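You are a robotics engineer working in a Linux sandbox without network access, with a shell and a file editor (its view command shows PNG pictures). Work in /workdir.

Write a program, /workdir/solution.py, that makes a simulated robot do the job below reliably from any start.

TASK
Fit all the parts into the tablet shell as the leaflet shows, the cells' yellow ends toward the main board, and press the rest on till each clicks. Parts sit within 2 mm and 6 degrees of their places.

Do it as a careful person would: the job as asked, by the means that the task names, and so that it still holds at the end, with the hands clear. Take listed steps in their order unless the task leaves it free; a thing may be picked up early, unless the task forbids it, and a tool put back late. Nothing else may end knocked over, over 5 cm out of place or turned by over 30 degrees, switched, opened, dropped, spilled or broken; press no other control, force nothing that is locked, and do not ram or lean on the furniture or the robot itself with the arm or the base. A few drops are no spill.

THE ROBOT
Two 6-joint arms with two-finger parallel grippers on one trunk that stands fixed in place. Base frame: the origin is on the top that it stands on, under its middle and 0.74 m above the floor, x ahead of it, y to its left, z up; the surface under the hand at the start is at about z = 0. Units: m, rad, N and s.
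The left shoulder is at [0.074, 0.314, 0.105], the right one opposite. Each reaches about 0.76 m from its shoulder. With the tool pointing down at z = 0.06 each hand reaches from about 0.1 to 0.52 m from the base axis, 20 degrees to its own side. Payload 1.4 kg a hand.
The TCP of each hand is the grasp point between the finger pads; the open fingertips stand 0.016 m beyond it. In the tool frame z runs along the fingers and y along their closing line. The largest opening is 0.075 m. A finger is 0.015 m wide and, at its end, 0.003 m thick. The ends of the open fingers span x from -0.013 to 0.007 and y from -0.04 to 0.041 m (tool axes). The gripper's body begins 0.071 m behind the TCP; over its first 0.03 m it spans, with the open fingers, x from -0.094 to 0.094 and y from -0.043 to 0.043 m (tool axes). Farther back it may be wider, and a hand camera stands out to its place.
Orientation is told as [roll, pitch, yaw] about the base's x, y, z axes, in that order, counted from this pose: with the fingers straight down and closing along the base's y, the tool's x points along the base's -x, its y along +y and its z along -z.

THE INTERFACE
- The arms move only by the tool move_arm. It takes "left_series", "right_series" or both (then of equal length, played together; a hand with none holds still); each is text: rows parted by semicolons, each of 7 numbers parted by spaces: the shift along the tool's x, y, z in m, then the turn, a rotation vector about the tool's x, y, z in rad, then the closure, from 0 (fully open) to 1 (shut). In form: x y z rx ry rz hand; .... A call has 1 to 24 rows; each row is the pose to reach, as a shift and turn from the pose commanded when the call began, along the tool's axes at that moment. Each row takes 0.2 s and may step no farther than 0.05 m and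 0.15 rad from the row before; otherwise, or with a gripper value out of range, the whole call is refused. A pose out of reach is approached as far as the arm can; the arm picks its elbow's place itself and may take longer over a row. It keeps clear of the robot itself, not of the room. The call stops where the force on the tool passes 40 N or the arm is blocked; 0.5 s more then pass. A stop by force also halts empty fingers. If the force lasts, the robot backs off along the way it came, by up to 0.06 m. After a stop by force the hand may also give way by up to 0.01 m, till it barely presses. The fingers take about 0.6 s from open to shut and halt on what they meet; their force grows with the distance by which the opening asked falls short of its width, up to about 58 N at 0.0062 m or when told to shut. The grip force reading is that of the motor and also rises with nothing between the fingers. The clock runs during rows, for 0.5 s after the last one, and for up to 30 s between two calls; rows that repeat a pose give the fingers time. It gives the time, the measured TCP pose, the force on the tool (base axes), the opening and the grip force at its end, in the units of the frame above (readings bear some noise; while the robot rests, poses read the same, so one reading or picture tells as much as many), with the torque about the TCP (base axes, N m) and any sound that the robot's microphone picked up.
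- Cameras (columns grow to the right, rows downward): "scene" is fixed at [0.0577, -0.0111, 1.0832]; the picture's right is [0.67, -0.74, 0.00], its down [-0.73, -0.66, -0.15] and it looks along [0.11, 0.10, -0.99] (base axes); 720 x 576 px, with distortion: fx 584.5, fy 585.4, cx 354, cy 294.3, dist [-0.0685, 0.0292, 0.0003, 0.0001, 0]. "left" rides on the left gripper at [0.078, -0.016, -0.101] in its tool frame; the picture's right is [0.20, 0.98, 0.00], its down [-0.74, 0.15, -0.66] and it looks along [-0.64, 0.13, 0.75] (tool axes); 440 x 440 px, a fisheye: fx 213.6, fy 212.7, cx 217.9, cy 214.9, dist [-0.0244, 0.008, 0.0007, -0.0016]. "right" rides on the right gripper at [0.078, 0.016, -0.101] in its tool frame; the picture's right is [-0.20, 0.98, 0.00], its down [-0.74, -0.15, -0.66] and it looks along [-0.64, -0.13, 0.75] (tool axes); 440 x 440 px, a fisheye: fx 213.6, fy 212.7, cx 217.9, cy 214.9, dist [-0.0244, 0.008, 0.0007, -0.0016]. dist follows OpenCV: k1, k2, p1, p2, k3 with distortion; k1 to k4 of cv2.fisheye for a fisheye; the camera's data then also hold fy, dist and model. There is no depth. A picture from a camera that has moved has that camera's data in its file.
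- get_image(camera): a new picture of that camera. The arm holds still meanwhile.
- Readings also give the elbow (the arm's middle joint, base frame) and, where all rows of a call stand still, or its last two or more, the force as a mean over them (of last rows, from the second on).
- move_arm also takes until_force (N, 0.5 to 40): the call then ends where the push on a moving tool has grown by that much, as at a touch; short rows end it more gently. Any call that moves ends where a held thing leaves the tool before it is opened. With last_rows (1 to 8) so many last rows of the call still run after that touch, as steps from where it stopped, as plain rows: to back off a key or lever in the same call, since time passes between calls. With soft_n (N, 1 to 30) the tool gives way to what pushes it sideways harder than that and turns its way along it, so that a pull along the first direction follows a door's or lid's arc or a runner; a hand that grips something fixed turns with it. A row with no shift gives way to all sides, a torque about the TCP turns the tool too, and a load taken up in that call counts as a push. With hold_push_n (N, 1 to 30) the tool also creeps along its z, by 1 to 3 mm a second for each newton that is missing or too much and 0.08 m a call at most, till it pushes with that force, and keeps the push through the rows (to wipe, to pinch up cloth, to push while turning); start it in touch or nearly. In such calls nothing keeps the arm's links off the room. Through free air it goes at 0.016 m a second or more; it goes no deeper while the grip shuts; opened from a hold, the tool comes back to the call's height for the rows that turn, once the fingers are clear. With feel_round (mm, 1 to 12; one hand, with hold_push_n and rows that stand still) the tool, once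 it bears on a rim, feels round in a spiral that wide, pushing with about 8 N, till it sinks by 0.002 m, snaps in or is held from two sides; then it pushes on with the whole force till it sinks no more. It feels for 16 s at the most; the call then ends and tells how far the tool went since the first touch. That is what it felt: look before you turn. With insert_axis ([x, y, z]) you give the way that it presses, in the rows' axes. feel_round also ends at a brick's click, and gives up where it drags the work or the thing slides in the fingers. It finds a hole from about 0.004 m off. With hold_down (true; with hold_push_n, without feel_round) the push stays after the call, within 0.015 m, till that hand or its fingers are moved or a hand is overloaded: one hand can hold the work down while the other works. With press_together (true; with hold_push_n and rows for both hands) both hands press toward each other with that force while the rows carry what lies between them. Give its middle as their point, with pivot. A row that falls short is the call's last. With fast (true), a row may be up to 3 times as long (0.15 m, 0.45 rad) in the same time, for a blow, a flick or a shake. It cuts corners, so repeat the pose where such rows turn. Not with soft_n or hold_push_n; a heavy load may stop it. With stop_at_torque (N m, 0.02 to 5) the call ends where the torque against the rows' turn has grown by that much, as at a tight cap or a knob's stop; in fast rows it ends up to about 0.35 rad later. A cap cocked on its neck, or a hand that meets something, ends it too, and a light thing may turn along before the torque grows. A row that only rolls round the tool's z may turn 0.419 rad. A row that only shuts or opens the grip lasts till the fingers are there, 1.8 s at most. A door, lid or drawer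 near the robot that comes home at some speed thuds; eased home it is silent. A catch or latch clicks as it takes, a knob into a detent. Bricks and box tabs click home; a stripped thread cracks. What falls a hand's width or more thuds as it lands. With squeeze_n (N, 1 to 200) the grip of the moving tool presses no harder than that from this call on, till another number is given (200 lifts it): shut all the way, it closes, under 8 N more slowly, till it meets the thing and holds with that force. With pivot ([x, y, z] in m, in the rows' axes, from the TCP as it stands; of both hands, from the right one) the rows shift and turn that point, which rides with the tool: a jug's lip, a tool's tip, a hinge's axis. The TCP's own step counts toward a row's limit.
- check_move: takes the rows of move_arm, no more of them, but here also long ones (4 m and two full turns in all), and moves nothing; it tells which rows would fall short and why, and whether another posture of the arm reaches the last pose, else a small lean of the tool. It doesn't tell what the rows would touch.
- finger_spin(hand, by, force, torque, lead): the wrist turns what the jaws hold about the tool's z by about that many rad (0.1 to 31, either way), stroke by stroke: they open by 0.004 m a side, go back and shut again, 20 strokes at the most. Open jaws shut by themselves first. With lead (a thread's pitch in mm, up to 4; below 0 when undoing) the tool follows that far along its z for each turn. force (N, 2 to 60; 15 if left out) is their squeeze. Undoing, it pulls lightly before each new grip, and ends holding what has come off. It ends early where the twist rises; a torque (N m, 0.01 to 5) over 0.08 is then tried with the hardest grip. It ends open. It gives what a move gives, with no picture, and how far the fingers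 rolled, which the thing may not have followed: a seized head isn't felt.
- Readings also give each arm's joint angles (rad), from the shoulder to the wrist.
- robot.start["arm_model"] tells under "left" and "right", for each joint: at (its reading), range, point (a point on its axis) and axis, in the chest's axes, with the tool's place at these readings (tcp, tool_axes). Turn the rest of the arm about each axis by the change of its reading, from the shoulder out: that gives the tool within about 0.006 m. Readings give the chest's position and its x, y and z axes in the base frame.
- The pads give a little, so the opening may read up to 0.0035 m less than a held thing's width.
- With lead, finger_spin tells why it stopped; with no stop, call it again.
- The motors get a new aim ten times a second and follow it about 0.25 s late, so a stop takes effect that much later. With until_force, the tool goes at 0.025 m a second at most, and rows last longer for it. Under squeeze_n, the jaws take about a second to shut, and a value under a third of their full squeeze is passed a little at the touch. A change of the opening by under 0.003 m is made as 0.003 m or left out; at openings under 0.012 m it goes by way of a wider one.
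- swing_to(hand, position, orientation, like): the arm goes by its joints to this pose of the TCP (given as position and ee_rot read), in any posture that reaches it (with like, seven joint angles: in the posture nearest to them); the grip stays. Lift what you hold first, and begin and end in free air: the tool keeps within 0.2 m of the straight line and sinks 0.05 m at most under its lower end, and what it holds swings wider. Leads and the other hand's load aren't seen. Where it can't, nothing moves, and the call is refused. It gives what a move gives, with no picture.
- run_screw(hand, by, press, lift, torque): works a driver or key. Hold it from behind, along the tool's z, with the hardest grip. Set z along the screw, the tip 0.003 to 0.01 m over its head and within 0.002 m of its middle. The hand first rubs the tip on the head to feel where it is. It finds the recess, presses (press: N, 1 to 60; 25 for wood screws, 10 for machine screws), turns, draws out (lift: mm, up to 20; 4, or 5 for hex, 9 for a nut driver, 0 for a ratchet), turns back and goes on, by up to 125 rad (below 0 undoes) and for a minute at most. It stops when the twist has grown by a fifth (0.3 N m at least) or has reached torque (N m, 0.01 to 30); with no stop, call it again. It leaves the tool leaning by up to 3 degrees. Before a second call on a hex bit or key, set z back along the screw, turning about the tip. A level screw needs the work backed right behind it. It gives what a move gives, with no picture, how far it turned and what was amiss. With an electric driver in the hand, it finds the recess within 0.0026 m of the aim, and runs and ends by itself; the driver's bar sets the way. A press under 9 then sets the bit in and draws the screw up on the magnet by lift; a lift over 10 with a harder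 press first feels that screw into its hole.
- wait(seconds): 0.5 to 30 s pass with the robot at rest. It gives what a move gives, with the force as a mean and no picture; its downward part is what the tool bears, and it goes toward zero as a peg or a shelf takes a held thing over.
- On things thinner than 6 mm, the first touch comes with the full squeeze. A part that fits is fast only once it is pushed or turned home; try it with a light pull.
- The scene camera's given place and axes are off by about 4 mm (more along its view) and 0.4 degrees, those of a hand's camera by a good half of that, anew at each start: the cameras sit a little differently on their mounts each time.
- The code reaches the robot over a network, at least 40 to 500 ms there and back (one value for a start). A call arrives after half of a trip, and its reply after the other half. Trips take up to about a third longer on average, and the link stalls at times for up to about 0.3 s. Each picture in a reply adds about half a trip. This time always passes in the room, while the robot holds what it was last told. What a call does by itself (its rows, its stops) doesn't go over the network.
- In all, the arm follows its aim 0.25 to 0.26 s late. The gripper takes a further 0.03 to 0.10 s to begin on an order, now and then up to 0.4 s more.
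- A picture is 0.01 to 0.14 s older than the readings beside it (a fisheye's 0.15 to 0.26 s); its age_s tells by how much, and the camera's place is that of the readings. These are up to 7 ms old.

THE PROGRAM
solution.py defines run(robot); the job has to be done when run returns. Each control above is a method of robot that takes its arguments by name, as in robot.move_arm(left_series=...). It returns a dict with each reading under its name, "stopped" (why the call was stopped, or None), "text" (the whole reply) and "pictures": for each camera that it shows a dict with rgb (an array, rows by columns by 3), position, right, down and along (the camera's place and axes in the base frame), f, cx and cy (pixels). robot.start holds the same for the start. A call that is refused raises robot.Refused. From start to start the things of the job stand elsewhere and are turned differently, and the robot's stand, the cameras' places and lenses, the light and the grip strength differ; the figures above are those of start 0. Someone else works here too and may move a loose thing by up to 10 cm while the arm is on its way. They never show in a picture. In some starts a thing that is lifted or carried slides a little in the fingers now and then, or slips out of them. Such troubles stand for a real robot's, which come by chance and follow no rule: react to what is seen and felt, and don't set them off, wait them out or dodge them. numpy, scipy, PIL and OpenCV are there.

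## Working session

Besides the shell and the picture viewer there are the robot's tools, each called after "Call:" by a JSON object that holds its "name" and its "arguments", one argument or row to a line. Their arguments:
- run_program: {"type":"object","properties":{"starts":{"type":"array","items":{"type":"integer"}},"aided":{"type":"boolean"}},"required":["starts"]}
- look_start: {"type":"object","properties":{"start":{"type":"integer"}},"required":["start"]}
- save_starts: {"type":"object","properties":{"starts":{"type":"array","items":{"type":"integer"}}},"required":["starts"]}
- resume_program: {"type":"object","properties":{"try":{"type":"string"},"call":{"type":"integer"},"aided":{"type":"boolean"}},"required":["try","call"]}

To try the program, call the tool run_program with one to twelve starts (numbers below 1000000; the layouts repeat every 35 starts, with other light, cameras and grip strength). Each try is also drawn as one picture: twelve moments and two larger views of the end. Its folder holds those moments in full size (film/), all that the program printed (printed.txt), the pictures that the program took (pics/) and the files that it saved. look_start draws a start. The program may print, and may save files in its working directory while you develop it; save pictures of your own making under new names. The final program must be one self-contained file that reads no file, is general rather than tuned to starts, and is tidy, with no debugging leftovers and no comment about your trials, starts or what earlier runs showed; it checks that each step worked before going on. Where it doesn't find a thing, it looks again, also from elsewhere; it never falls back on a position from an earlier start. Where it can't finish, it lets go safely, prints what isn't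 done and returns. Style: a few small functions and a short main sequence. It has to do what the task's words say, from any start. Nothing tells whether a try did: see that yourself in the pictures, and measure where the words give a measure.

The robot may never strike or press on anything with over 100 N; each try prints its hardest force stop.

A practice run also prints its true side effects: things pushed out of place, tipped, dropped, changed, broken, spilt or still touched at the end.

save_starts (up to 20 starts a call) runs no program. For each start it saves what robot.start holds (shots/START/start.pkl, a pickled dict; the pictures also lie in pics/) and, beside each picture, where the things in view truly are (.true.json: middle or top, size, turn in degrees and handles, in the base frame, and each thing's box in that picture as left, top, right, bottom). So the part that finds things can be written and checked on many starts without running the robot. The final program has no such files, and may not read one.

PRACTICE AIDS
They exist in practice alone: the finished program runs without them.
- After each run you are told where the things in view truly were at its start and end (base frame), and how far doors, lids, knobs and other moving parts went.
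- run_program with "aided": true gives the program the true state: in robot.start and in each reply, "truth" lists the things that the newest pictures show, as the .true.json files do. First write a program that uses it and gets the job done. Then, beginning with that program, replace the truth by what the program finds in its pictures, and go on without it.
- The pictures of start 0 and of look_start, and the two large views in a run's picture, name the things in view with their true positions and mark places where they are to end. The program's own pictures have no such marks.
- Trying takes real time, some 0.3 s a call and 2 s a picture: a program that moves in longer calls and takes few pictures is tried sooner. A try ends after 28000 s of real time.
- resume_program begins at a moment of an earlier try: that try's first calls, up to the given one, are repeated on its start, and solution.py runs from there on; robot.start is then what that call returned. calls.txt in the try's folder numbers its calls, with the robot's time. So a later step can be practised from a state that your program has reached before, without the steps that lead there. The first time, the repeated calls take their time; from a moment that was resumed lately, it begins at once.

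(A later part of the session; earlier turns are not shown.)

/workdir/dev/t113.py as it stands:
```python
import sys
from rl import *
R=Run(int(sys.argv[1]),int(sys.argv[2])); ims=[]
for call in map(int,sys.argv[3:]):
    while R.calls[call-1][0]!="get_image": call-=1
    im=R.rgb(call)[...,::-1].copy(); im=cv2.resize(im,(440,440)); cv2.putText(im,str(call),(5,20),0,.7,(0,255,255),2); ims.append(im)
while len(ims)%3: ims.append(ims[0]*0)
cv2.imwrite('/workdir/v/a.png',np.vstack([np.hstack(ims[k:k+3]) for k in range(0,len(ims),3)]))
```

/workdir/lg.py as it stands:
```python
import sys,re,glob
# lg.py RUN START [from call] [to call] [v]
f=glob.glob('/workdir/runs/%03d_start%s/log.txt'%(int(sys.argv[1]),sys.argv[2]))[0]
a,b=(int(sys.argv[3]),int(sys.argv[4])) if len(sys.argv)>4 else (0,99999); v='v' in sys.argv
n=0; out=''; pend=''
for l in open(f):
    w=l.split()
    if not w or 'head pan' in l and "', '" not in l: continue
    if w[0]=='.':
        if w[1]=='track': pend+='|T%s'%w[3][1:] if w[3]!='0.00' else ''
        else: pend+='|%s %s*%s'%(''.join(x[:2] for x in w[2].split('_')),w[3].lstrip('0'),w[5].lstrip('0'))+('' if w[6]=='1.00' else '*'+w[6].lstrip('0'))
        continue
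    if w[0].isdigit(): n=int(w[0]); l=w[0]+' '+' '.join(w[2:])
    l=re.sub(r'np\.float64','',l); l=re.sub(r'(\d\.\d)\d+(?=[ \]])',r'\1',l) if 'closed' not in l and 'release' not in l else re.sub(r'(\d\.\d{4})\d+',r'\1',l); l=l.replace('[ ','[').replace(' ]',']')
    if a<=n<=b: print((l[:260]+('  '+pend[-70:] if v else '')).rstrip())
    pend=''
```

Call:
{"name": "run_program", "arguments": {
  "starts": [339,340,341,342,343,373],
  "aided": true
}}

```text
start 339: the program ran to its end; ended at 881 s after 780 calls; force stops 0; side effects: none; picture: runs/048_start339/film.png
truly, at the start (base frame, m): battery cell middle [0.144, 0.129, 0.002], turned 22.0 degrees; battery cell middle [0.165, 0.43, 0.005], turned -5.0 degrees; main board middle [0.134, -0.028, 0.002], turned 50.0 degrees; short ribbon middle [0.18, -0.176, 0.013], turned -96.0 degrees; short ribbon middle [0.176, -0.219, 0.013], turned -96.0 degrees; speaker box middle [0.276, 0.416, 0.015], turned -70.0 degrees; speaker box middle [0.291, 0.374, 0.015], turned -70.0 degrees; speaker box middle [0.306, 0.333, 0.015], turned -70.0 degrees; speaker box middle [0.321, 0.292, 0.015], turned -70.0 degrees; large camera middle [0.233, 0.33, 0.015], turned -70.0 degrees; small camera middle [0.249, 0.283, 0.015], turned -70.0 degrees; charging board middle [0.187, -0.11, 0.014], turned 84.0 degrees; long ribbon middle [0.309, -0.237, 0.013], turned -96.0 degrees; long shield can middle [0.249, -0.17, 0.013], turned -96.0 degrees; short shield can middle [0.255, -0.11, 0.013], turned -96.0 degrees; copper heat spreader middle [0.302, -0.145, 0.013], turned -96.0 degrees
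truly, at the end (base frame, m): battery cell middle [0.301, 0.05, 0.02], turned -90.0 degrees; battery cell middle [0.301, 0.13, 0.02], turned -90.0 degrees; main board middle [0.363, 0.09, 0.021], turned -90.0 degrees; short ribbon middle [0.341, 0.13, 0.024], turned -90.0 degrees; short ribbon middle [0.34, 0.05, 0.024], turned -90.0 degrees; speaker box middle [0.363, -0.009, 0.021], turned -89.0 degrees; speaker box middle [0.267, -0.009, 0.021], turned -89.0 degrees; speaker box middle [0.363, 0.189, 0.021], turned -90.0 degrees; speaker box middle [0.267, 0.189, 0.021], turned -90.0 degrees; large camera middle [0.365, 0.16, 0.021], turned -90.0 degrees; small camera middle [0.365, 0.02, 0.02], turned -90.0 degrees; vibration motor middle [0.315, 0.189, 0.02], turned -116.0 degrees; charging board middle [0.248, 0.09, 0.02], turned -90.0 degrees; long ribbon middle [0.302, 0.09, 0.024], turned -90.0 degrees; copper heat spreader middle [0.369, 0.093, 0.024], turned -90.0 degrees

start 340: the program ran to its end; ended at 882 s after 711 calls; force stops 0; side effects: none; picture: runs/048_start340/film.png
truly, at the start (base frame, m): battery cell middle [0.48, 0.089, 0.002], turned 47.0 degrees; battery cell middle [0.442, -0.144, 0.002], turned -61.0 degrees; main board middle [0.364, -0.618, 0.002], turned 158.0 degrees; short ribbon middle [0.236, -0.47, 0.013], turned -93.0 degrees; short ribbon middle [0.234, -0.514, 0.013], turned -93.0 degrees; speaker box middle [0.218, 0.14, 0.015], turned -66.0 degrees; speaker box middle [0.236, 0.1, 0.015], turned -66.0 degrees; speaker box middle [0.254, 0.06, 0.015], turned -66.0 degrees; speaker box middle [0.271, 0.019, 0.015], turned -66.0 degrees; large camera middle [0.181, 0.051, 0.015],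 turned -66.0 degrees; small camera middle [0.201, 0.005, 0.015], turned -66.0 degrees; vibration motor middle [0.16, 0.097, 0.014], turned -66.0 degrees; charging board middle [0.24, -0.404, 0.014], turned 87.0 degrees; long ribbon middle [0.369, -0.525, 0.013], turned -93.0 degrees; long shield can middle [0.305, -0.461, 0.013], turned -93.0 degrees; short shield can middle [0.308, -0.401, 0.013], turned -93.0 degrees
truly, at the end (base frame, m): battery cell middle [0.301, -0.25, 0.02], turned -90.0 degrees; battery cell middle [0.301, -0.17, 0.02], turned -90.0 degrees; main board middle [0.363, -0.21, 0.021], turned -90.0 degrees; short ribbon middle [0.34, -0.17, 0.024], turned -92.0 degrees; short ribbon middle [0.34, -0.25, 0.024], turned -88.0 degrees; speaker box middle [0.363, -0.309, 0.021], turned -90.0 degrees; speaker box middle [0.267, -0.309, 0.021], turned -90.0 degrees; speaker box middle [0.363, -0.111, 0.021], turned -90.0 degrees; speaker box middle [0.267, -0.111, 0.021], turned -89.0 degrees; large camera middle [0.365, -0.14, 0.021], turned -90.0 degrees; small camera middle [0.365, -0.28, 0.02], turned -90.0 degrees; vibration motor middle [0.315, -0.111, 0.02], turned -90.0 degrees; charging board middle [0.248, -0.21, 0.02], turned -90.0 degrees; long ribbon middle [0.302, -0.21, 0.024], turned -90.0 degrees; copper heat spreader middle [0.369, -0.207, 0.024], turned -90.0 degrees

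start 341: the program ran to its end; ended at 729 s after 642 calls; force stops 0; side effects: none; picture: runs/048_start341/film.png
truly, at the start (base frame, m): battery cell middle [0.39, -0.054, 0.009], turned 86.0 degrees; battery cell middle [0.434, -0.456, 0.002], turned -177.0 degrees; main board middle [0.344, -0.572, 0.012], turned -164.0 degrees; short ribbon middle [0.18, -0.663, 0.013], turned -96.0 degrees; short ribbon middle [0.176, -0.707, 0.013], turned -96.0 degrees; speaker box middle [0.241, -0.096, 0.015], turned -80.0 degrees; speaker box middle [0.248, -0.139, 0.015], turned -80.0 degrees; speaker box middle [0.256, -0.183, 0.015], turned -80.0 degrees; speaker box middle [0.263, -0.226, 0.015], turned -80.0 degrees; large camera middle [0.183, -0.173, 0.015], turned -80.0 degrees; charging board middle [0.187, -0.597, 0.014], turned 84.0 degrees; long ribbon middle [0.31, -0.724, 0.013], turned -96.0 degrees; long shield can middle [0.249, -0.657, 0.013], turned -96.0 degrees; short shield can middle [0.255, -0.597, 0.013], turned -96.0 degrees; copper heat spreader middle [0.302, -0.632, 0.013], turned -96.0 degrees; green plug middle [0.417, 0.266, 0.004], turned -90.0 degrees
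truly, at the end (base frame, m): battery cell middle [0.301, -0.37, 0.02], turned -90.0 degrees; battery cell middle [0.301, -0.45, 0.02], turned -90.0 degrees; main board middle [0.363, -0.41, 0.021], turned -90.0 degrees; short ribbon middle [0.341, -0.37, 0.024], turned -86.0 degrees; short ribbon middle [0.34, -0.45, 0.024], turned -91.0 degrees; speaker box middle [0.363, -0.509, 0.021], turned -90.0 degrees; speaker box middle [0.267, -0.509, 0.021], turned -90.0 degrees; speaker box middle [0.363, -0.311, 0.021], turned -90.0 degrees; speaker box middle [0.267, -0.311, 0.021], turned -90.0 degrees; large camera middle [0.365, -0.34, 0.021], turned -90.0 degrees; charging board middle [0.248, -0.41, 0.02], turned -90.0 degrees; long ribbon middle [0.302, -0.41, 0.024], turned -90.0 degrees; copper heat spreader middle [0.369, -0.407, 0.024], turned -90.0 degrees

start 342: the program ran to its end; ended at 1017 s after 723 calls; force stops 0; side effects: none; picture: runs/048_start342/film.png
truly, at the start (base frame, m): battery cell middle [0.373, 0.31, 0.009], turned -121.0 degrees; battery cell middle [0.429, 0.167, 0.014], turned 167.0 degrees; main board middle [0.269, -0.504, 0.002], turned -76.0 degrees; short ribbon middle [0.232, -0.317, 0.013], turned -94.0 degrees; short ribbon middle [0.228, -0.361, 0.013], turned -94.0 degrees; speaker box middle [0.302, 0.275, 0.015], turned -85.0 degrees; speaker box middle [0.306, 0.231, 0.015], turned -85.0 degrees; speaker box middle [0.31, 0.187, 0.015], turned -85.0 degrees; speaker box middle [0.314, 0.143, 0.015], turned -85.0 degrees; large camera middle [0.238, 0.202, 0.015], turned -85.0 degrees; small camera middle [0.243, 0.153, 0.015], turned -85.0 degrees; vibration motor middle [0.234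, 0.252, 0.014], turned -85.0 degrees; charging board middle [0.236, -0.252, 0.014], turned 86.0 degrees; long ribbon middle [0.363, -0.375, 0.013], turned -94.0 degrees; long shield can middle [0.3, -0.309, 0.013], turned -94.0 degrees; short shield can middle [0.305, -0.249, 0.013], turned -94.0 degrees
truly, at the end (base frame, m): battery cell middle [0.301, -0.1, 0.02], turned -90.0 degrees; battery cell middle [0.301, -0.02, 0.02], turned -90.0 degrees; main board middle [0.363, -0.06, 0.021], turned -90.0 degrees; short ribbon middle [0.34, -0.02, 0.024], turned -91.0 degrees; short ribbon middle [0.34, -0.1, 0.024], turned -89.0 degrees; speaker box middle [0.363, -0.159, 0.021], turned -90.0 degrees; speaker box middle [0.267, -0.159, 0.021], turned -90.0 degrees; speaker box middle [0.363, 0.039, 0.021], turned -90.0 degrees; speaker box middle [0.267, 0.039, 0.021], turned -90.0 degrees; large camera middle [0.365, 0.01, 0.021], turned -90.0 degrees; small camera middle [0.365, -0.13, 0.02], turned -91.0 degrees; vibration motor middle [0.315, 0.039, 0.02], turned -90.0 degrees; charging board middle [0.248, -0.06, 0.02], turned -90.0 degrees; long ribbon middle [0.302, -0.06, 0.024], turned -90.0 degrees; long shield can middle [0.369, -0.036, 0.023], turned -90.0 degrees; short shield can middle [0.369, -0.082, 0.023], turned -90.0 degrees

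start 343: the program ran to its end; ended at 565 s after 236 calls; force stops 0; side effects: none; picture: runs/048_start343/film.png
truly, at the start (base frame, m): battery cell middle [0.537, 0.305, 0.002], turned 12.0 degrees; battery cell middle [0.129, 0.042, 0.002], turned 71.0 degrees; main board middle [0.274, -0.41, 0.002], turned 128.0 degrees; short ribbon middle [0.221, -0.273, 0.013], turned -92.0 degrees; short ribbon middle [0.219, -0.317, 0.013], turned -92.0 degrees; speaker box middle [0.221, 0.336, 0.015], turned -69.0 degrees; speaker box middle [0.237, 0.295, 0.015], turned -69.0 degrees; speaker box middle [0.252, 0.254, 0.015], turned -69.0 degrees; speaker box middle [0.268, 0.213, 0.015], turned -69.0 degrees; large camera middle [0.179, 0.25, 0.015], turned -69.0 degrees; small camera middle [0.197, 0.203, 0.015], turned -69.0 degrees; vibration motor middle [0.161, 0.296, 0.014], turned -69.0 degrees; charging board middle [0.223, -0.207, 0.014], turned 88.0 degrees; long ribbon middle [0.354, -0.327, 0.013], turned -92.0 degrees; long shield can middle [0.289, -0.263, 0.013], turned -92.0 degrees; short shield can middle [0.291, -0.203, 0.013], turned -92.0 degrees
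truly, at the end (base frame, m): battery cell middle [0.537, 0.305, 0.002], turned 12.0 degrees; battery cell middle [0.129, 0.042, 0.002], turned 71.0 degrees; main board middle [0.344, -0.195, 0.013], turned -142.0 degrees; short ribbon middle [0.221, -0.273, 0.013], turned -92.0 degrees; short ribbon middle [0.219, -0.317, 0.013], turned -92.0 degrees; speaker box middle [0.221, 0.336, 0.015], turned -69.0 degrees; speaker box middle [0.237, 0.295, 0.015], turned -69.0 degrees; speaker box middle [0.252, 0.254, 0.015], turned -69.0 degrees; speaker box middle [0.268, 0.213, 0.015], turned -69.0 degrees; large camera middle [0.179, 0.25, 0.015], turned -69.0 degrees; small camera middle [0.197, 0.203, 0.015], turned -69.0 degrees; vibration motor middle [0.161, 0.296, 0.014], turned -69.0 degrees; charging board middle [0.223, -0.207, 0.014], turned 88.0 degrees; long ribbon middle [0.354, -0.327, 0.013], turned -92.0 degrees; long shield can middle [0.289, -0.263, 0.013], turned -92.0 degrees; short shield can middle [0.291, -0.203, 0.013], turned -92.0 degrees
Stopped, as the main board is not found. Not fitted: cell, cell, speaker, speaker, speaker, speaker, motor, large camera, small camera, main board, spreader, long can, short can, charging board, short ribbon, short ribbon, long ribbon

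start 373: the program ran to its end; ended at 884 s after 693 calls; force stops 0; side effects: none; picture: runs/048_start373/film.png
truly, at the start (base frame, m): battery cell middle [0.427, 0.201, 0.006], turned -137.0 degrees; battery cell middle [0.442, 0.065, 0.002], turned 81.0 degrees; main board middle [0.163, -0.128, 0.007], turned 83.0 degrees; short ribbon middle [0.195, -0.18, 0.013], turned -88.0 degrees; short ribbon middle [0.196, -0.224, 0.013], turned -88.0 degrees; speaker box middle [0.312, 0.451, 0.015], turned -81.0 degrees; speaker box middle [0.319, 0.408, 0.015], turned -81.0 degrees; speaker box middle [0.326, 0.364, 0.015], turned -81.0 degrees; speaker box middle [0.333, 0.321, 0.015], turned -81.0 degrees; large camera middle [0.254, 0.375, 0.015], turned -81.0 degrees; small camera middle [0.262, 0.326, 0.015], turned -81.0 degrees; vibration motor middle [0.246, 0.424, 0.014], turned -81.0 degrees; charging board middle [0.192, -0.115, 0.014], turned 92.0 degrees; long ribbon middle [0.331, -0.224, 0.013], turned -88.0 degrees; long shield can middle [0.262, -0.165, 0.013], turned -88.0 degrees; short shield can middle [0.26, -0.105, 0.013], turned -88.0 degrees
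truly, at the end (base frame, m): battery cell middle [0.301, 0.13, 0.02], turned -90.0 degrees; battery cell middle [0.301, 0.05, 0.02], turned -90.0 degrees; main board middle [0.363, 0.09, 0.021], turned -90.0 degrees; short ribbon middle [0.34, 0.13, 0.024], turned -90.0 degrees; short ribbon middle [0.34, 0.05, 0.024], turned -90.0 degrees; speaker box middle [0.363, -0.009, 0.021], turned -90.0 degrees; speaker box middle [0.267, -0.009, 0.021], turned -90.0 degrees; speaker box middle [0.363, 0.189, 0.021], turned -90.0 degrees; speaker box middle [0.267, 0.189, 0.021], turned -90.0 degrees; large camera middle [0.365, 0.16, 0.021], turned -90.0 degrees; small camera middle [0.365, 0.02, 0.02], turned -89.0 degrees; vibration motor middle [0.315, 0.189, 0.02], turned -88.0 degrees; charging board middle [0.248, 0.09, 0.02], turned -91.0 degrees; long ribbon middle [0.302, 0.09, 0.024], turned -90.0 degrees; copper heat spreader middle [0.369, 0.093, 0.024], turned -90.0 degrees
```

```bash
cd /workdir; for s in 339 340 341 342 373; do grep -c DONE runs/048_start$s/log.txt; done; python3 ls.py 048 | cut -c1-260; python3 lg.py 048 343 | head -80 | cut -c1-200
```

```text
17
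17
17
17
17
339 | 176:mo L1 c !left LOSTP+ | 427:sp L2 cdspppp+ | 736:sp L5 cdP+ END780
340 | 59:chbo R4 cdpppppP+ | 137:ce L6 cd | 431:sp R3 cdppppspppP+ | 671:sp R2 cdP+ END711
341 | 593:sp R2 cdsP+ END642
342 | 101:ce L2 L2 cd+ | 140:ce L2 L2 cd+ | 292:sp L2 L1 cdpP+ | 425:sp L4 cd | 685:sp R2 cdP+ END723
343 | 27:mabo R3 c !left LOST f | 114:mabo L14 !chk !chk !chk !chk !reach END236
373 | 655:sp L4 cdP+ END693
5 found shell score 0.9 [312.7 -9.6 0.0] -89.87254817198969
6 scene [315.1 -9.7 0.0] -89.8685949132333
7 found left tray score 0.8 [261.1 283.1 -0.1] -69.13459767826414
7 found right tray score 0.8 [305.7 -256.8 -0.1] -92.14439220549173
7 settled [9.6 -1.8]
7 found cell score 0.8 [133.0 43.5 0.0] 71.23265756280108
15 settled [12.0 8.]
15 found main board score 0.8 [277.8 -408.7 -0.5] 128.02312414896545
27 settled [-2.0 11.7]
27 found cell score 0.8 [540.9 305.7 0.5] 12.119327228851422
27 PART main board 0
27 plan 3.7 right lean 0.0 (0, 2, np.False_) True [0. 48. 19.3]
37 miss [-0.5 1.1 -0.6 -9.8 6.9 2.5] 0.91
39 miss [-0.9 -0.8 0.2 3.5 2.6 6.1] 0.92
42 closed 0.0048 [-1.88 0.25 -0.98 -0.16 5.35 4.93] plan z 1.4 [1.2 -1.7 5.7]
43 clasp [2.9 0.0 0.4 4.9 -9.2 -1.3]
46 ! move_arm ['stopped in row 21 (right hand): the held thing left the tool; the commanded pose is now the measured one']
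47 drop False
114 found main board score 0.4 [543.3 446.1 1.] 1.006505557969627
114 lies [-454.0 178.9 -17.5 -39.8 44.4 1586.5]
114 PART main board 1
114 plan 14.5 left lean -0.5 (7, 0, np.False_) True [0. 48. 19.3]
208 ! check_move ["right hand would fall short: row 3, 5, 6, 7 (row 3: the arm would meet the robot's body; short by 0.0 m and 0.0 rad; another posture of the arm reaches the last pose)"]
215 ! check_move ["right hand would fall short: row 8, 9, 10 (row 8: the arm would meet the robot's body; short by 0.0 m and 0.0 rad; another posture of the arm reaches the last pose)"]
216 ! check_move ["right hand would fall short: row 7, 8, 9, 10, 11 (row 7: the arm would meet the robot's body; short by 0.0 m and 0.1 rad; another posture of the arm reaches the last pose)"]
217 ! check_move ["right hand would fall short: row 8 (row 8: the arm would meet the robot's body; short by 0.0 m and 0.4 rad; another posture of the arm reaches the last pose)"]
219 ! move_arm ["right hand out of reach, approached as far as the arm can: row 8 (row 8: the arm would meet the robot's body; short by 0.0 m and 0.0 rad)"]
236 END cpu 156.328282906
```

```bash
cd /workdir && python3 lg.py 048 343 44 114 v | grep -v "track" | cut -c1-160 | awk 'NR<=70'; ls runs/048_start343/pics | head -50 | tr '\n' ' '
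```

```text
46 ! move_arm ['stopped in row 21 (right hand): the held thing left the tool; the commanded pose is now the measured one']
47 drop False
114 found main board score 0.4 [543.3 446.1 1.] 1.006505557969627  8*.24|mabo .60*.80|mabo .20*.21|mabo .19*.03|mabo .15*.02|mabo .49*.81
114 lies [-454.0 178.9 -17.5 -39.8 44.4 1586.5]
114 PART main board 1
114 plan 14.5 left lean -0.5 (7, 0, np.False_) True [0. 48. 19.3]
000_left.json 000_left.png 000_right.json 000_right.png 000_scene.json 000_scene.png 002_left.json 002_left.png 004_right.json 004_right.png 005_scene.json 005_scene.png 006_scene.json 006_scene.png 007_scene.json 007_scene.png 014_right.json 014_right.png 018_right.json 018_right.png 022_right.json 022_right.png 026_right.json 026_right.png 034_left.json 034_left.png 043_right.json 043_right.png 047_right.json 047_right.png 049_right.json 049_right.png 054_right.json 054_right.png 063_right.json 063_right.png 064_scene.json 064_scene.png 067_right.json 067_right.png 071_right.json 071_right.png 075_right.json 075_right.png 078_right.json 078_right.png 082_right.json 082_right.png 083_scene.json 083_scene.png 
```

```bash
cd /workdir && cat src/p4_vision.py src/p4b_search.py
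```

```text
# ---------------------------------------------------------------- fitting shapes to a picture

TAPS = np.arange(-4., 5)
SPOTS = (np.arange(-19, 19) + .5) / 3
BLUR = np.exp(-.5 * ((TAPS[:, None] - SPOTS) / .9) ** 2).astype(np.float32)
BLUR /= BLUR.sum(1, keepdims=True)
RIDGE = (BLUR[:, 1:] + BLUR[:, :-1]) / 2
BEND = np.diff(BLUR)
CROSS = np.array([(-1, 0, 0), (0, -1, 0), (0, 0, 0), (0, 1, 0), (1, 0, 0)])
STAGES = [(6, .5, (2.5, 2, 1.5, 1.2, 1, .7, .7)), (3, .25, (1, .7, .7, .5, .5)), (2, .25, (.5, .4, .4, .4))]
TRUST, SOFT, CAP, GLARE = .3, 2., 100, 205
ANY = (120, 0, 0, 70)
RANDOM = np.random.default_rng(0)


def directions(image):
    """Per pixel, the doubled angle of the edge there as a vector, at most 1 long."""
    soft = cv2.GaussianBlur(image, (0, 0), .7)
    gx, gy = cv2.Sobel(soft, -1, 1, 0) / 8, cv2.Sobel(soft, -1, 0, 1) / 8
    weight = 1 / ((gx * gx + gy * gy).sum(2) + 25)
    return np.dstack([(gx * gx - gy * gy).sum(2) * weight, 2 * (gx * gy).sum(2) * weight])


class View:
    """A picture in brightness and two colour differences, with its lens."""

    def __init__(self, picture, camera):
        self.picture, self.camera, self.focal, self.known = picture, camera, picture['f'], None
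        rgb = picture['rgb'].astype(np.float32)
        self.free = np.zeros(rgb.shape[:2], np.uint8)
        self.free[2:-2, 2:-2] = 1
        if picture['model'] == 'fisheye':
            v, u = np.indices(self.free.shape)
            gripper = (v > 290) & (abs(u - picture['cx']) < 135)
            self.free[gripper | (np.hypot(u - picture['cx'], v - picture['cy']) > 219)] = 0
        if camera.gain is None:
            light = rgb[self.free > 0]
            low, high = np.percentile(light.min(1), (60, 90))
            camera.gain = np.median(light[(low <= light.min(1)) & (light.min(1) <= high)], 0) / 182
        self.ycc = (rgb / camera.gain @ YCC.T).astype(np.float32)
        self.lines = directions(self.ycc * np.float32([1, 1.5, 1.5])) * self.free[..., None]

    def project(self, points):
        lens, (x, y, z) = self.picture, np.moveaxis(points, -1, 0)
        d = lens['dist']
        if lens['model'] == 'fisheye':
            r = np.hypot(x, y) + 1e-12
            angle = np.minimum(np.arctan2(r, z), 1.7)
            q = angle * angle
            k = angle * (1 + q * (d[0] + q * (d[1] + q * (d[2] + q * d[3])))) / r
            u, v = x * k, y * k
        else:
            x, y = x / np.maximum(z, MM), y / np.maximum(z, MM)
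            q = np.minimum(x * x + y * y, 1.2)
            k = 1 + q * (d[0] + q * (d[1] + q * d[4]))
            u = x * k + 2 * d[2] * x * y + d[3] * (q + 2 * x * x)
            v = y * k + 2 * d[3] * x * y + d[2] * (q + 2 * y * y)
        return np.stack([lens['f'] * u + lens['cx'], lens['fy'] * v + lens['cy']], -1).astype(np.float32)

    def sample(self, image, points, how=cv2.INTER_LINEAR):
        return cv2.remap(image, self.project(points), None, how)


class Sketch:
    """Solids as a camera sees them."""

    def __init__(self, view, bodies):
        self.view, self.bodies = view, bodies
        back = inv(view.camera.pose())
        self.poses = [back @ body.pose() for body in bodies]
        self.solids = [(b, solid) for b, body in enumerate(bodies) for solid in body.solids]
        self.paints = np.concatenate([[ANY]] + [solid.paint for _, solid in self.solids]).astype(np.float32)
        self.solid_of = np.concatenate([[-1]] + [[k] * len(s.paint) for k, (_, s) in enumerate(self.solids)])
        self.body_of = np.array([b for b, _ in self.solids] + [-1])[self.solid_of]
        self.cones = []
        for b, solid in self.solids:
            corners = unit(apply(self.poses[b], solid.corners))
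            axis = unit(corners.sum(0))
            self.cones.append((axis, np.arccos(min(1, (corners @ axis).min()))))

    def cast(self, rays, slack):
        """Face and depth that each ray meets; rays come in bundles slack px wide."""
        middle, rays, first = unit(rays[:, rays.shape[1] // 2]), rays.astype(np.float32), 1
        depth, face = np.full(rays.shape[:2], np.inf, np.float32), np.zeros(rays.shape[:2], int)
        for (b, solid), (axis, cone) in zip(self.solids, self.cones):
            near = np.flatnonzero(middle @ axis > np.cos(min(3, cone + slack / self.view.focal)))
            normals = solid.normals @ self.poses[b][:3, :3].T
            offsets = (solid.offsets + normals @ self.poses[b][:3, 3]).astype(np.float32)[:, None, None]
            front = offsets[:, 0, 0] < 0
            if len(near) and front.any():
                along = np.tensordot(normals.astype(np.float32), rays[near], (1, 2))
                enter = offsets[front] / np.minimum(along[front], -1e-9)
                leave = (offsets[~front] / np.maximum(along[~front], 1e-9)).min(0)
                hit = enter.max(0)
                i, j = np.nonzero((hit < leave) & (hit < depth[near]))
                depth[near[i], j] = hit[i, j]
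                face[near[i], j] = first + solid.face[front][enter[:, i, j].argmax(0)]
            first += len(solid.paint)
        return face, depth

    def trace(self, wanted):
        """Spread points over the wanted bodies' visible edges; false if there are none."""
        view = self.view
        lines = [apply(self.poses[b], s.edges[:None if self.bodies[b] in wanted else 0]) for b, s in self.solids]
        solid = np.repeat(np.arange(len(lines)), [len(line) for line in lines])
        lines = np.concatenate(lines)
        span = norm(unit(lines[:, 0]) - unit(lines[:, 1]), axis=1) * view.focal
        count = np.where(span < 1.5, 0, np.maximum(1, np.round(span / np.clip(span / 8, 3, 8)))).astype(int)
        i = np.repeat(np.arange(len(lines)), count)
        share = (np.arange(len(i)) - np.repeat(np.cumsum(count) - count, count) + .5) / count[i]
        run = lines[i, 1] - lines[i, 0]
        self.points = lines[i, 0] + run * share[:, None]
        self.across, self.length, solid = unit(np.cross(self.points, run)), span[i] / count[i], solid[i]
        if len(solid):
            keep = view.sample(view.free, self.rays(TAPS[[0, -1]]), cv2.INTER_NEAREST).all(1)
            self.points, self.across, self.length, solid = (a[keep] for a in (self.points, self.across, self.length, solid))
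        if len(solid):
            face, depth = self.cast(self.rays(np.array([-.1, .1])), 2)
            own = (self.solid_of[face] == solid[:, None]) & (abs(depth.T - norm(self.points, axis=1)).T < 2 * MM)
            keep = (face[:, 0] != face[:, 1]) & own.any(1)
            self.points, self.across, self.length, solid = (a[keep] for a in (self.points, self.across, self.length, solid))
        self.owner = np.array([b for b, _ in self.solids])[solid]
        self.used, self.which = np.unique(self.owner, return_inverse=True)
        return len(solid) > 0

    def rays(self, pixels):
        return unit(self.points)[:, None] + self.across[:, None] * pixels[:, None] / self.view.focal

    def motions(self, world):
        """How the state moves each traced body, in the camera's axes."""
        return np.concatenate([adjoint(self.poses[b]) @ world.jacobian(self.bodies[b], self.view.camera)
                               for b in self.used])

    def slopes(self, way):
        """How those motions move each point the given way in the picture (px)."""
        rows = np.zeros((len(way), len(self.used), 6))
        scale = self.view.focal / norm(self.points, axis=1)[:, None]
        rows[np.arange(len(way)), self.which] = np.c_[way, np.cross(self.points, way)] * scale
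        return rows.reshape(len(way), -1)

    def expect(self):
        """Mean colours across each edge point, and the weights of brightness and of hue."""
        face, depth = self.cast(self.rays(SPOTS), 8)
        paint = self.paints[face]
        mean = BLUR @ paint[..., :3]
        faces = BLUR @ ((face[:, :, None] == face[:, None]) * paint[..., 3:] ** 2) @ BLUR.T
        self.contrast = mean.var(1).sum(-1) + np.trace(faces, 0, 1, 2) / len(TAPS) - faces.mean((1, 2))
        front = self.body_of[np.where(depth[:, 1:] < depth[:, :-1], face[:, 1:], face[:, :-1])]
        jump = (face[:, 1:] != face[:, :-1]) * (abs(np.diff(paint[..., 0])) + paint[:, 1:, 3] + paint[:, :-1, 3])
        faces += (RIDGE * (jump * np.where(front != self.owner[:, None], 2, .1))[:, None] ** 2) @ RIDGE.T
        faces += (BEND * (SOFT * jump[:, None]) ** 2) @ BEND.T
        shade, grain = np.exp(-.5 * ((TAPS[:, None] - TAPS) / 4) ** 2), 6 * np.eye(len(TAPS))
        level, hue = mean[..., :1], mean[..., 1:]
        bright = faces + .04 * level @ level.transpose(0, 2, 1) + .01 * level.mean(1)[:, None] ** 2 * shade + grain
        tint = .1 * faces + .05 * hue @ hue.transpose(0, 2, 1) + 9 * shade + grain
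        return mean, inv(bright).astype(np.float32), inv(tint).astype(np.float32)

    def compare(self, reach, step):
        """Likelihood of each edge point lying at each shift across its edge."""
        view, (mean, bright, tint) = self.view, self.expect()
        rays = self.rays(np.arange(TAPS[0] - reach, TAPS[-1] + reach + 1e-6, step))
        along = np.cross(unit(self.points), self.across)[:, None] / view.focal
        seen = sum(view.sample(view.ycc, rays + side * along, cv2.INTER_CUBIC) for side in (-.8, .8)) / 2
        self.shifts = np.arange(-reach, reach + 1e-6, step)
        seen = seen[:, np.arange(len(self.shifts))[:, None] + np.round((TAPS - TAPS[0]) / step).astype(int)]
        miss = seen - mean[:, None]
        cost = sum(((miss[..., c] @ w) * miss[..., c]).sum(-1) for c, w in enumerate((bright, tint, tint)))
        contrast = np.minimum(seen.var(2).sum(-1), np.minimum(self.contrast / 4, CAP)[:, None])
        self.like = ((contrast + 20) / (cost + 12)) ** 6
        self.like /= self.like.max(1, keepdims=True)
        self.colours = seen[:, len(self.shifts) // 2].mean(1), mean.mean(1)

    def pull(self, shift, sigma):
        """Slope and curvature of each point's blurred log-likelihood, outliers discounted."""
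        miss = (self.shifts - shift[:, None]) / sigma
        mass = self.like * np.exp(-.5 * miss * miss)
        total = mass.sum(1) + 1e-9
        inlier = total / (total + .2 * sigma / (self.shifts[1] - self.shifts[0]) * self.like.mean(1))
        mean = (mass * miss).sum(1) / total
        self.good = inlier * np.clip(1 - (mass * miss * miss).sum(1) / total + mean * mean, .1, 1)
        return inlier * mean / sigma, self.good / sigma ** 2

    def support(self, *bodies):
        """Share of the bodies' edge points that lie on a matching edge, and their number."""
        own = np.isin(self.owner, [b for b, body in enumerate(self.bodies) if body in bodies])
        return (self.good[own] > .3).sum() / (own.sum() + 1), own.sum()

    def under(self, body):
        """For each edge point, whether a body would hide it and the pixel on either side."""
        depth = Sketch(self.view, [body]).cast(self.rays(np.array([-1., 0, 1])), 3)[1]
        return depth < norm(self.points, axis=1)[:, None] + 5 * MM

    def bareness(self, body):
        """Share of the edges under a body that show as if it weren't there."""
        hidden = self.under(body).all(1)
        return (self.good[hidden] > .3).sum() / (hidden.sum() + 2)

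    def novelty(self, body, known):
        """How little of a body's match another sketch, which lacks it, explains as well."""
        shared = known.length @ (known.under(body).any(1) & (known.good > .3)) / (self.length @ (self.good > .3) + 1)
        return max(0, 1 - shared) * np.clip((.95 - known.bareness(body)) / .3, 0, 1)

    def likeness(self, body):
        """How much of the body's visible surface, and of its worst large patch, has its colours; and how much is visible."""
        view, b = self.view, self.bodies.index(body)
        corners, ticks = np.concatenate([solid.corners for solid in body.solids]), np.linspace(.05, .95, 20)
        grid = corners.min(0) + np.ptp(corners, axis=0) * [(x, y, .8) for x in ticks for y in ticks]
        rays = unit(apply(self.poses[b], grid))[:, None] + CROSS / view.focal
        face = self.cast(rays, 3)[0]
        middle, inside = face[:, 2], view.sample(view.free, rays, cv2.INTER_NEAREST).all(1)
        shown = (self.body_of[face] == b).all(1) & inside
        if shown.sum() < 20:
            return 0, 0
        seen, face = view.sample(view.ycc, rays)[shown, 2], face[shown]
        paint, blend = self.paints[face].mean(1), self.paints[face].std(1)
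        light = np.clip(seen[:, :1] / paint[:, :1], .4, 1.5)
        hue = norm(seen[:, 1:] - light * paint[:, 1:3], axis=1) - norm(blend[:, 1:3], axis=1)
        alike = hue < 10 + .4 * light[:, 0] * norm(paint[:, 1:3], axis=1)
        alike &= abs(seen[:, 0] - paint[:, 0]) < 10 + 1.8 * paint[:, 3] + .3 * paint[:, 0] + blend[:, 0]
        alike |= seen[:, 0] > GLARE
        count = np.bincount(face[:, 2])
        worst = min((np.bincount(face[:, 2], alike) / np.maximum(count, 1))[count >= 16], default=1)
        colour = ((seen * paint[:, :3])[:, 1:].sum(1).mean() + 25) / ((light * paint[:, 1:3] ** 2).sum(1).mean() + 25)
        return alike.mean() * min(1, .2 + 2 * worst) * np.clip(2 * colour, 0, 1), (self.body_of[middle] == b).mean() * inside.mean()


def rough_fit(world, sketch, state, tries=1200):
    """Draw poses from their uncertainty and close in on those whose edges run along the picture's."""
    view, motions, sight = sketch.view, sketch.motions(world), unit(sketch.points)
    along, pixels = np.cross(sight, sketch.across), view.project(sight)
    value, vector = np.linalg.eigh(motions @ world.cov @ motions.T)
    vector, size = vector[:, value > 1e-10], np.sqrt(value[value > 1e-10])
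    steps = [view.project(sight + way / view.focal) - pixels for way in (sketch.across, along)]
    flow = sum(step[:, :, None] * (sketch.slopes(way) @ (vector * size))[:, None]
               for step, way in zip(steps, (sketch.across, along))).reshape(2 * len(sight), -1)
    angle = 2 * np.arctan2(steps[1][:, 1], steps[1][:, 0])
    want = -np.c_[np.cos(angle), np.sin(angle)].astype(np.float32)
    now = vector.T @ motions @ state / size
    mean, cov, best = now, np.eye(len(now)), now[None]
    for _ in range(8):
        spread = np.sqrt((flow @ cov * flow).sum() / len(flow))
        if spread < 1:
            break
        draws = np.r_[best[:1], RANDOM.multivariate_normal(mean, cov, tries, method='eigh')]
        spots = ((draws - now) @ flow.T).reshape(len(draws), -1, 2).astype(np.float32) + pixels
        lines = cv2.GaussianBlur(view.lines, (0, 0), np.clip(spread / 4, 1, 5))
        score = np.einsum('hij,ij->h', cv2.remap(lines, spots, None, cv2.INTER_NEAREST), want)
        best = draws[np.argsort(-score)[:tries // 50]]
        mean, cov = best.mean(0), .15 * cov + 1.2 * np.atleast_2d(np.cov(best.T))
    return world.cov @ motions.T @ (vector / size) @ best[:5].mean(0)


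def fit(world, view, bodies, wanted, rough=1, stages=STAGES):
    """Update the belief so that the wanted bodies' edges match the picture; the other bodies only hide them."""
    state = np.zeros(len(world.cov))
    for stage in [None] * rough + stages:
        sketch = Sketch(view, bodies)
        if not (wanted and sketch.trace(wanted)):
            world.shift(-state)
            return None
        if stage is None:
            new = rough_fit(world, sketch, state)
        else:
            sketch.compare(*stage[:2])
            motions, slopes = sketch.motions(world), sketch.slopes(sketch.across)
            gain, now, shift = world.cov @ motions.T, motions @ state, np.zeros(len(slopes))
            prior = motions @ gain
            for sigma in stage[2]:
                slope, weight = sketch.pull(shift, sigma)
                info = TRUST * (slopes.T * weight) @ slopes
                solve = inv(np.eye(len(prior)) + info @ prior)
                answer = solve @ (TRUST * slopes.T @ (slope + weight * shift) + info @ now)
                shift = slopes @ (prior @ answer - now)
            new = gain @ answer
        world.shift(new - state)
        state = new
    world.cov -= gain @ solve @ info @ gain.T
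    world.cov = (world.cov + world.cov.T) / 2
    sketch.shift = shift
    return sketch


# ---------------------------------------------------------------- searching a picture

def top_view(view, centre, reach, pitch, height):
    """The picture laid onto a level square, and where it shows anything."""
    ticks = (np.arange(4 * round(reach / pitch)) - .5) * pitch / 2 - reach
    grid = np.stack(np.broadcast_arrays(centre[0] + ticks, centre[1] + ticks[:, None], height), -1)
    points = apply(inv(view.camera.pose()), grid)
    shown = view.sample(view.free, points, cv2.INTER_NEAREST) * (unit(points)[..., 2] > .3)
    image = cv2.resize(view.sample(view.ycc, points), None, None, .5, .5, cv2.INTER_AREA)
    return image, cv2.erode(shown, np.ones((7, 7)))[::2, ::2].astype(np.float32)


def stencil(solids, yaw, pitch):
    """Colours of the solids from above, their weights, and the edges' directions."""
    half = int(max(norm(solid.corners[:, :2], axis=1).max() for solid in solids) / pitch) + 3
    image = np.zeros((6 * half + 3, 6 * half + 3, 5), np.float32)
    faces = np.zeros(image.shape[:2], np.uint8)
    solids = sorted(solids, key=lambda solid: solid.offsets[0])
    for k, solid in enumerate(solids):
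        ring = apply(flat(yaw=yaw), solid.corners[len(solid.corners) // 2:])[:, :2] * 3 / pitch + 3 * half + 1
        cv2.fillConvexPoly(faces, np.round(ring * 16).astype(np.int32), k + 1, cv2.LINE_8, 4)
    paints = np.array([(0, 0, 0, 0, 0)] + [(*solid.paint[0], 1) for solid in solids], np.float32)
    image = paints[faces]
    colour, spread, cover = [cv2.resize(image[..., c], None, None, 1 / 3, 1 / 3, cv2.INTER_AREA) for c in (slice(3), 3, 4)]
    colour, spread = colour / np.maximum(cover, .1)[..., None], spread / np.maximum(cover, .1)
    unrest = (cv2.dilate(colour, None) - cv2.erode(colour, None)).max(2)
    weight = (cover > .99) / (spread ** 2 + (unrest / 4) ** 2 + 150)
    return colour, weight / weight.sum(), directions(np.dstack([colour * cover[..., None], 60 * cover]))


def search(view, solids, centre, reach, pitch, height, yaws=(0, 2 * np.pi), most=20):
    """The likeliest level poses of a shape within reach of a place, by its edges and colours."""
    top = max(solid.offsets[0] for solid in solids)
    size = max(norm(solid.corners[:, :2], axis=1).max() for solid in solids)
    reach = round((reach + size) / pitch) * pitch
    image, shown = top_view(view, centre, reach, pitch, height + top)
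    scale, shape = np.float32([1, 2, 2]), [fft.next_fast_len(len(image), True)] * 2
    spectrum = lambda layers: fft.rfft2(np.moveaxis(layers, 2, 0).astype(np.float32), shape)
    layers = np.dstack([directions(image), image * scale, ((image * scale) ** 2).sum(2), shown]) * shown[..., None]
    layers, best, angle = spectrum(layers), np.full(shape, -9.), np.zeros(shape)
    for yaw in np.arange(*yaws, min(.2, 1.6 * pitch / size)):
        colour, weight, lines = stencil(solids, yaw, pitch)
        colour, half = colour * scale, len(weight) // 2
        own = spectrum(np.dstack([lines / norm(lines, axis=2).sum(), colour * weight[..., None], weight,
                                  (colour ** 2).sum(2) * weight])).conj()
        both = own * layers
        sums = [both[:2].sum(0), both[2:5].sum(0), both[5], both[6], own[5] * layers[6]]
        edges, cross, seen, drawn, share = np.roll(fft.irfft2(np.array(sums), shape), (half, half), (1, 2))
        light = np.clip(cross / np.maximum(drawn, 1), .6, 1.5)
        cost = np.maximum(0, seen / light ** 2 - 2 * cross / light + drawn) / np.maximum(share, .01)
        score = edges - cost / (cost + 1500) - (share < .5)
        angle[score > best], best = yaw, np.maximum(score, best)
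    peaks = np.argwhere((best == cv2.dilate(best, np.ones((7, 7)))) & (best > -.6))
    peaks = sorted(map(tuple, peaks), key=lambda peak: -best[peak])[:most]
    return [(best[v, u], flat(centre[0] + u * pitch - reach, centre[1] + v * pitch - reach, height, angle[v, u]))
            for v, u in peaks]
```

```bash
cd /workdir && grep -n "match main_board" runs/048_start343/log.txt | awk 'NR<=5{print}' | cut -c1-120; awk '/drop False/{f=1} f' runs/048_start343/log.txt | head -70 | cut -c1-110; cd dev; rm -f ../v/a.png; python3 t113.py 048 343 47 49 54 64
```

```text
37:            . match main_board 0.11 103 0.03 1.00 210 -122
38:            . match main_board 0.38 88 0.07 1.00 442 -227
39:            . match main_board 0.38 103 0.02 0.00 374 -5
40:            . match main_board 0.06 108 0.03 1.00 211 -72
41:            . match main_board 0.07 108 0.04 1.00 211 -16
  47  108    drop False
            . track shell 0.97 696
            . match main_board 0.12 193 0.12 1.00 362 -184
            . match main_board 0.22 212 0.13 1.00 349 -191
            . match main_board 0.23 212 0.13 1.00 349 -191
            . match main_board 0.27 200 0.14 0.94 347 -194
            . match main_board 0.20 199 0.01 0.00 396 -232
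            . match main_board 0.14 176 0.11 0.84 372 -172
            . match main_board 0.16 137 0.08 0.92 392 -155
            . match main_board 0.17 170 0.18 0.00 370 -200
            . match main_board 0.11 27 0.14 0.13 409 -208
            . track shell 0.93 562
            . match main_board 0.14 86 0.18 0.76 347 -195
            . match main_board 0.25 98 0.03 0.00 292 -119
            . match main_board 0.17 63 0.08 1.00 281 -161
            . match main_board 0.37 96 0.05 0.00 351 -119
            . match main_board 0.15 100 0.02 0.21 289 -234
            . match main_board 0.23 83 0.09 1.00 408 -132
            . track shell 0.94 636
            . match main_board 0.35 150 0.13 0.96 345 -197
            . match main_board 0.30 131 0.01 0.00 391 -230
            . match main_board 0.17 103 0.06 0.42 442 -213
            . match main_board 0.28 38 0.58 0.08 297 -136
            . match main_board 0.41 117 0.01 0.03 387 -245
            . match main_board 0.22 119 0.00 0.00 350 -324
            . track shell 0.95 602
            . match main_board 0.29 174 0.11 1.00 348 -195
            . match main_board 0.14 152 0.01 0.00 394 -245
            . match main_board 0.20 117 0.09 0.36 441 -225
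            . match main_board 0.37 115 0.01 1.00 477 -204
            . match main_board 0.21 101 0.06 0.20 428 -346
            . match main_board 0.26 76 0.04 0.95 438 -252
            . track shell 0.94 542
            . match main_board 0.44 124 0.15 0.90 351 -194
            . match main_board 0.18 126 0.15 0.00 390 -231
            . match main_board 0.18 72 0.02 0.00 368 -344
            . match main_board 0.48 94 0.15 0.00 355 25
            . match main_board 0.14 186 0.00 1.00 208 -113
            . match main_board 0.17 85 0.04 0.43 442 -211
            . track shell 0.94 540
            . match main_board 0.37 133 0.12 1.00 345 -198
            . match main_board 0.12 87 0.02 0.00 362 -346
            . match main_board 0.22 128 0.11 0.00 390 -232
            . match main_board 0.10 157 0.00 1.00 209 -115
            . match main_board 0.11 99 0.00 1.00 209 32
            . match main_board 0.43 71 0.10 0.00 368 -9
            . track shell 0.94 438
            . match main_board 0.12 66 0.05 0.76 436 -239
            . match main_board 0.44 70 0.15 0.69 344 -196
            . match main_board 0.46 81 0.06 1.00 448 -131
            . match main_board 0.29 118 0.04 0.36 243 -344
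            . match main_board 0.22 68 0.75 0.36 238 -89
            . match main_board 0.25 94 0.13 0.00 385 -227
            . track shell 0.90 562
            . match main_board 0.07 108 0.04 1.00 211 -96
            . match main_board 0.27 88 0.08 0.33 349 -351
            . match main_board 0.21 61 0.07 0.06 369 -353
            . match main_board 0.07 108 0.05 1.00 210 -20
            . match main_board 0.14 108 0.03 1.00 210 -86
            . match main_board 0.37 88 0.09 0.74 440 -224
            . track right_tray 0.94 88
            . match main_board 0.26 86 0.05 0.00 359 -331
            . match main_board 0.29 133 0.09 0.00 402 -246
            . match main_board 0.25 121 0.03 1.00 444 -221
            . match main_board 0.41 164 0.00 0.00 360 -337
            . match main_board 0.49 89 0.02 1.00 483 -173
            . match main_board 0.34 127 0.00 1.00 382 -540
            . track shell 0.94 247
            . match main_board 0.43 85 0.12 0.91 345 -199
            . match main_board 0.14 84 0.01 0.00 370 -353
```

View /workdir/v/a.png

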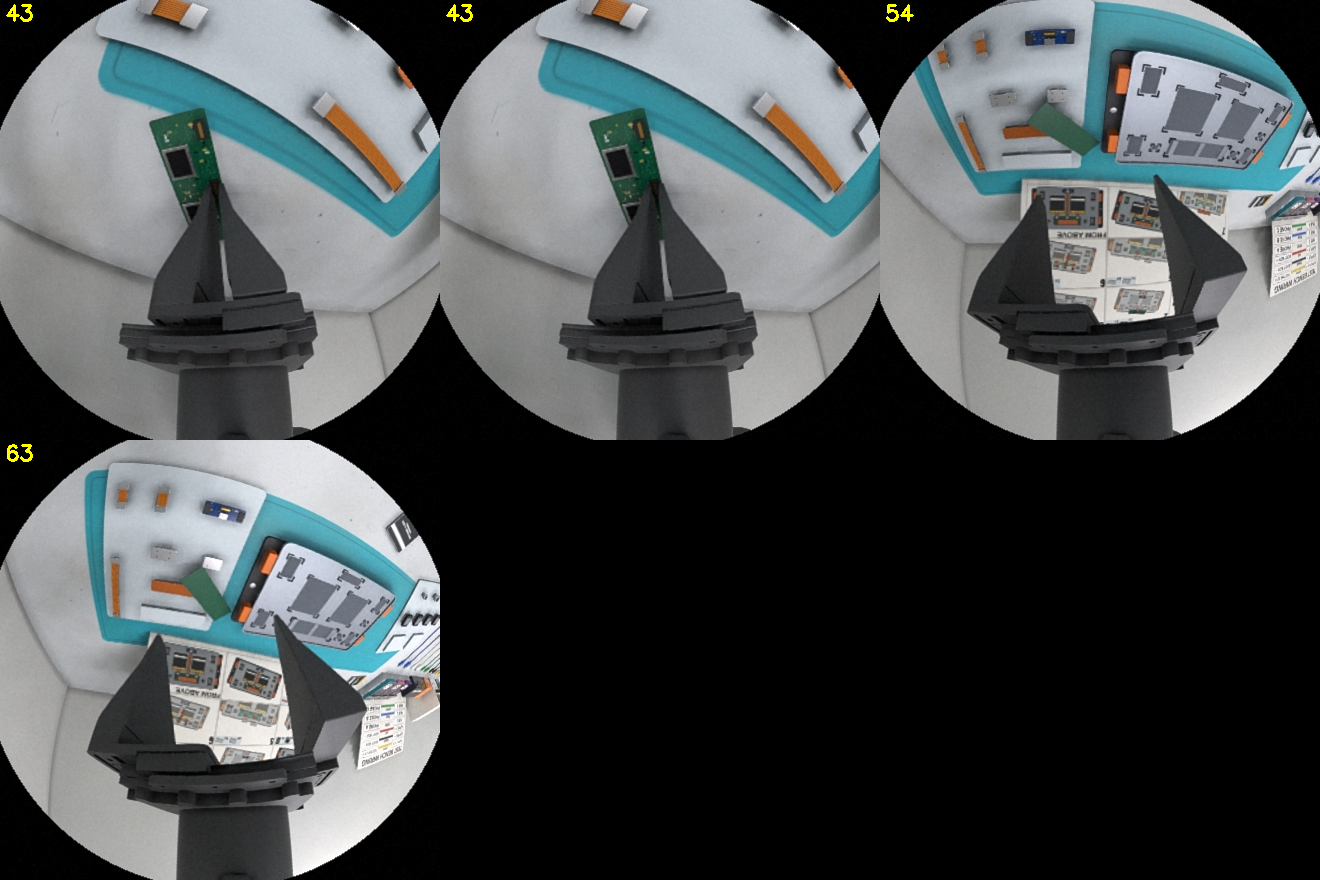

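```bash
cd /workdir/dev && cat t115.py; ls ../runs | sed 's/_start.*//' | sort -u | tr '\n' ' '; python3 t115.py 2>&1 | tail -50 | cut -c1-200
```

```text
import glob,re,collections
T=collections.defaultdict(lambda:[0,[]])
for f in sorted(glob.glob('/workdir/runs/0[2-9]*/log.txt')):
    run=int(f.split('/')[3][:3])
    if run<28 or run in(35,36,37,40,41,42,43): continue
    name=None; key=f.split('/')[3].replace('_start','/')[1:]; since=None; prev=None
    for l in open(f):
        m=re.search(r'(?:PART|SECURE) (.*?)(?: \d+)?$',l.strip())
        if m: prev=name; name=m[1]; since=None
        if re.search(r'\bclasp \[',l): T[name][0]+=1; since=int(l.split()[0])
        if 'left the tool' in l and since: T[name][1].append('%s:%d+%d'%(key,since,int(l.split()[0])-since))
for k in sorted(T): print(k,T[k][0],' '.join(T[k][1]))
002 004 005 006 007 008 009 010 011 012 013 014 015 016 017 018 019 020 021 022 023 024 025 026 027 028 029 030 031 032 033 034 035 036 037 038 039 040 041 042 043 044 045 046 047 048 cell 148 28/282:102+2 29/285:156+2 38/312:143+2 45/331:220+2 46/334:210+3 46/338:135+4
charging board 73 
large camera 67 29/285:249+1
long can 63 
long ribbon 75 32/294:612+1 39/320:591+2
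main board 88 28/281:48+1 29/288:43+3 30/294:35+3 48/343:43+3
motor 66 46/334:264+4 48/339:193+2
short can 63 
short ribbon 126 
small camera 72 
speaker 270 
spreader 70 28/284:840+1 34/312:718+1 34/312:748+1 34/312:771+1 46/338:1013+1
```

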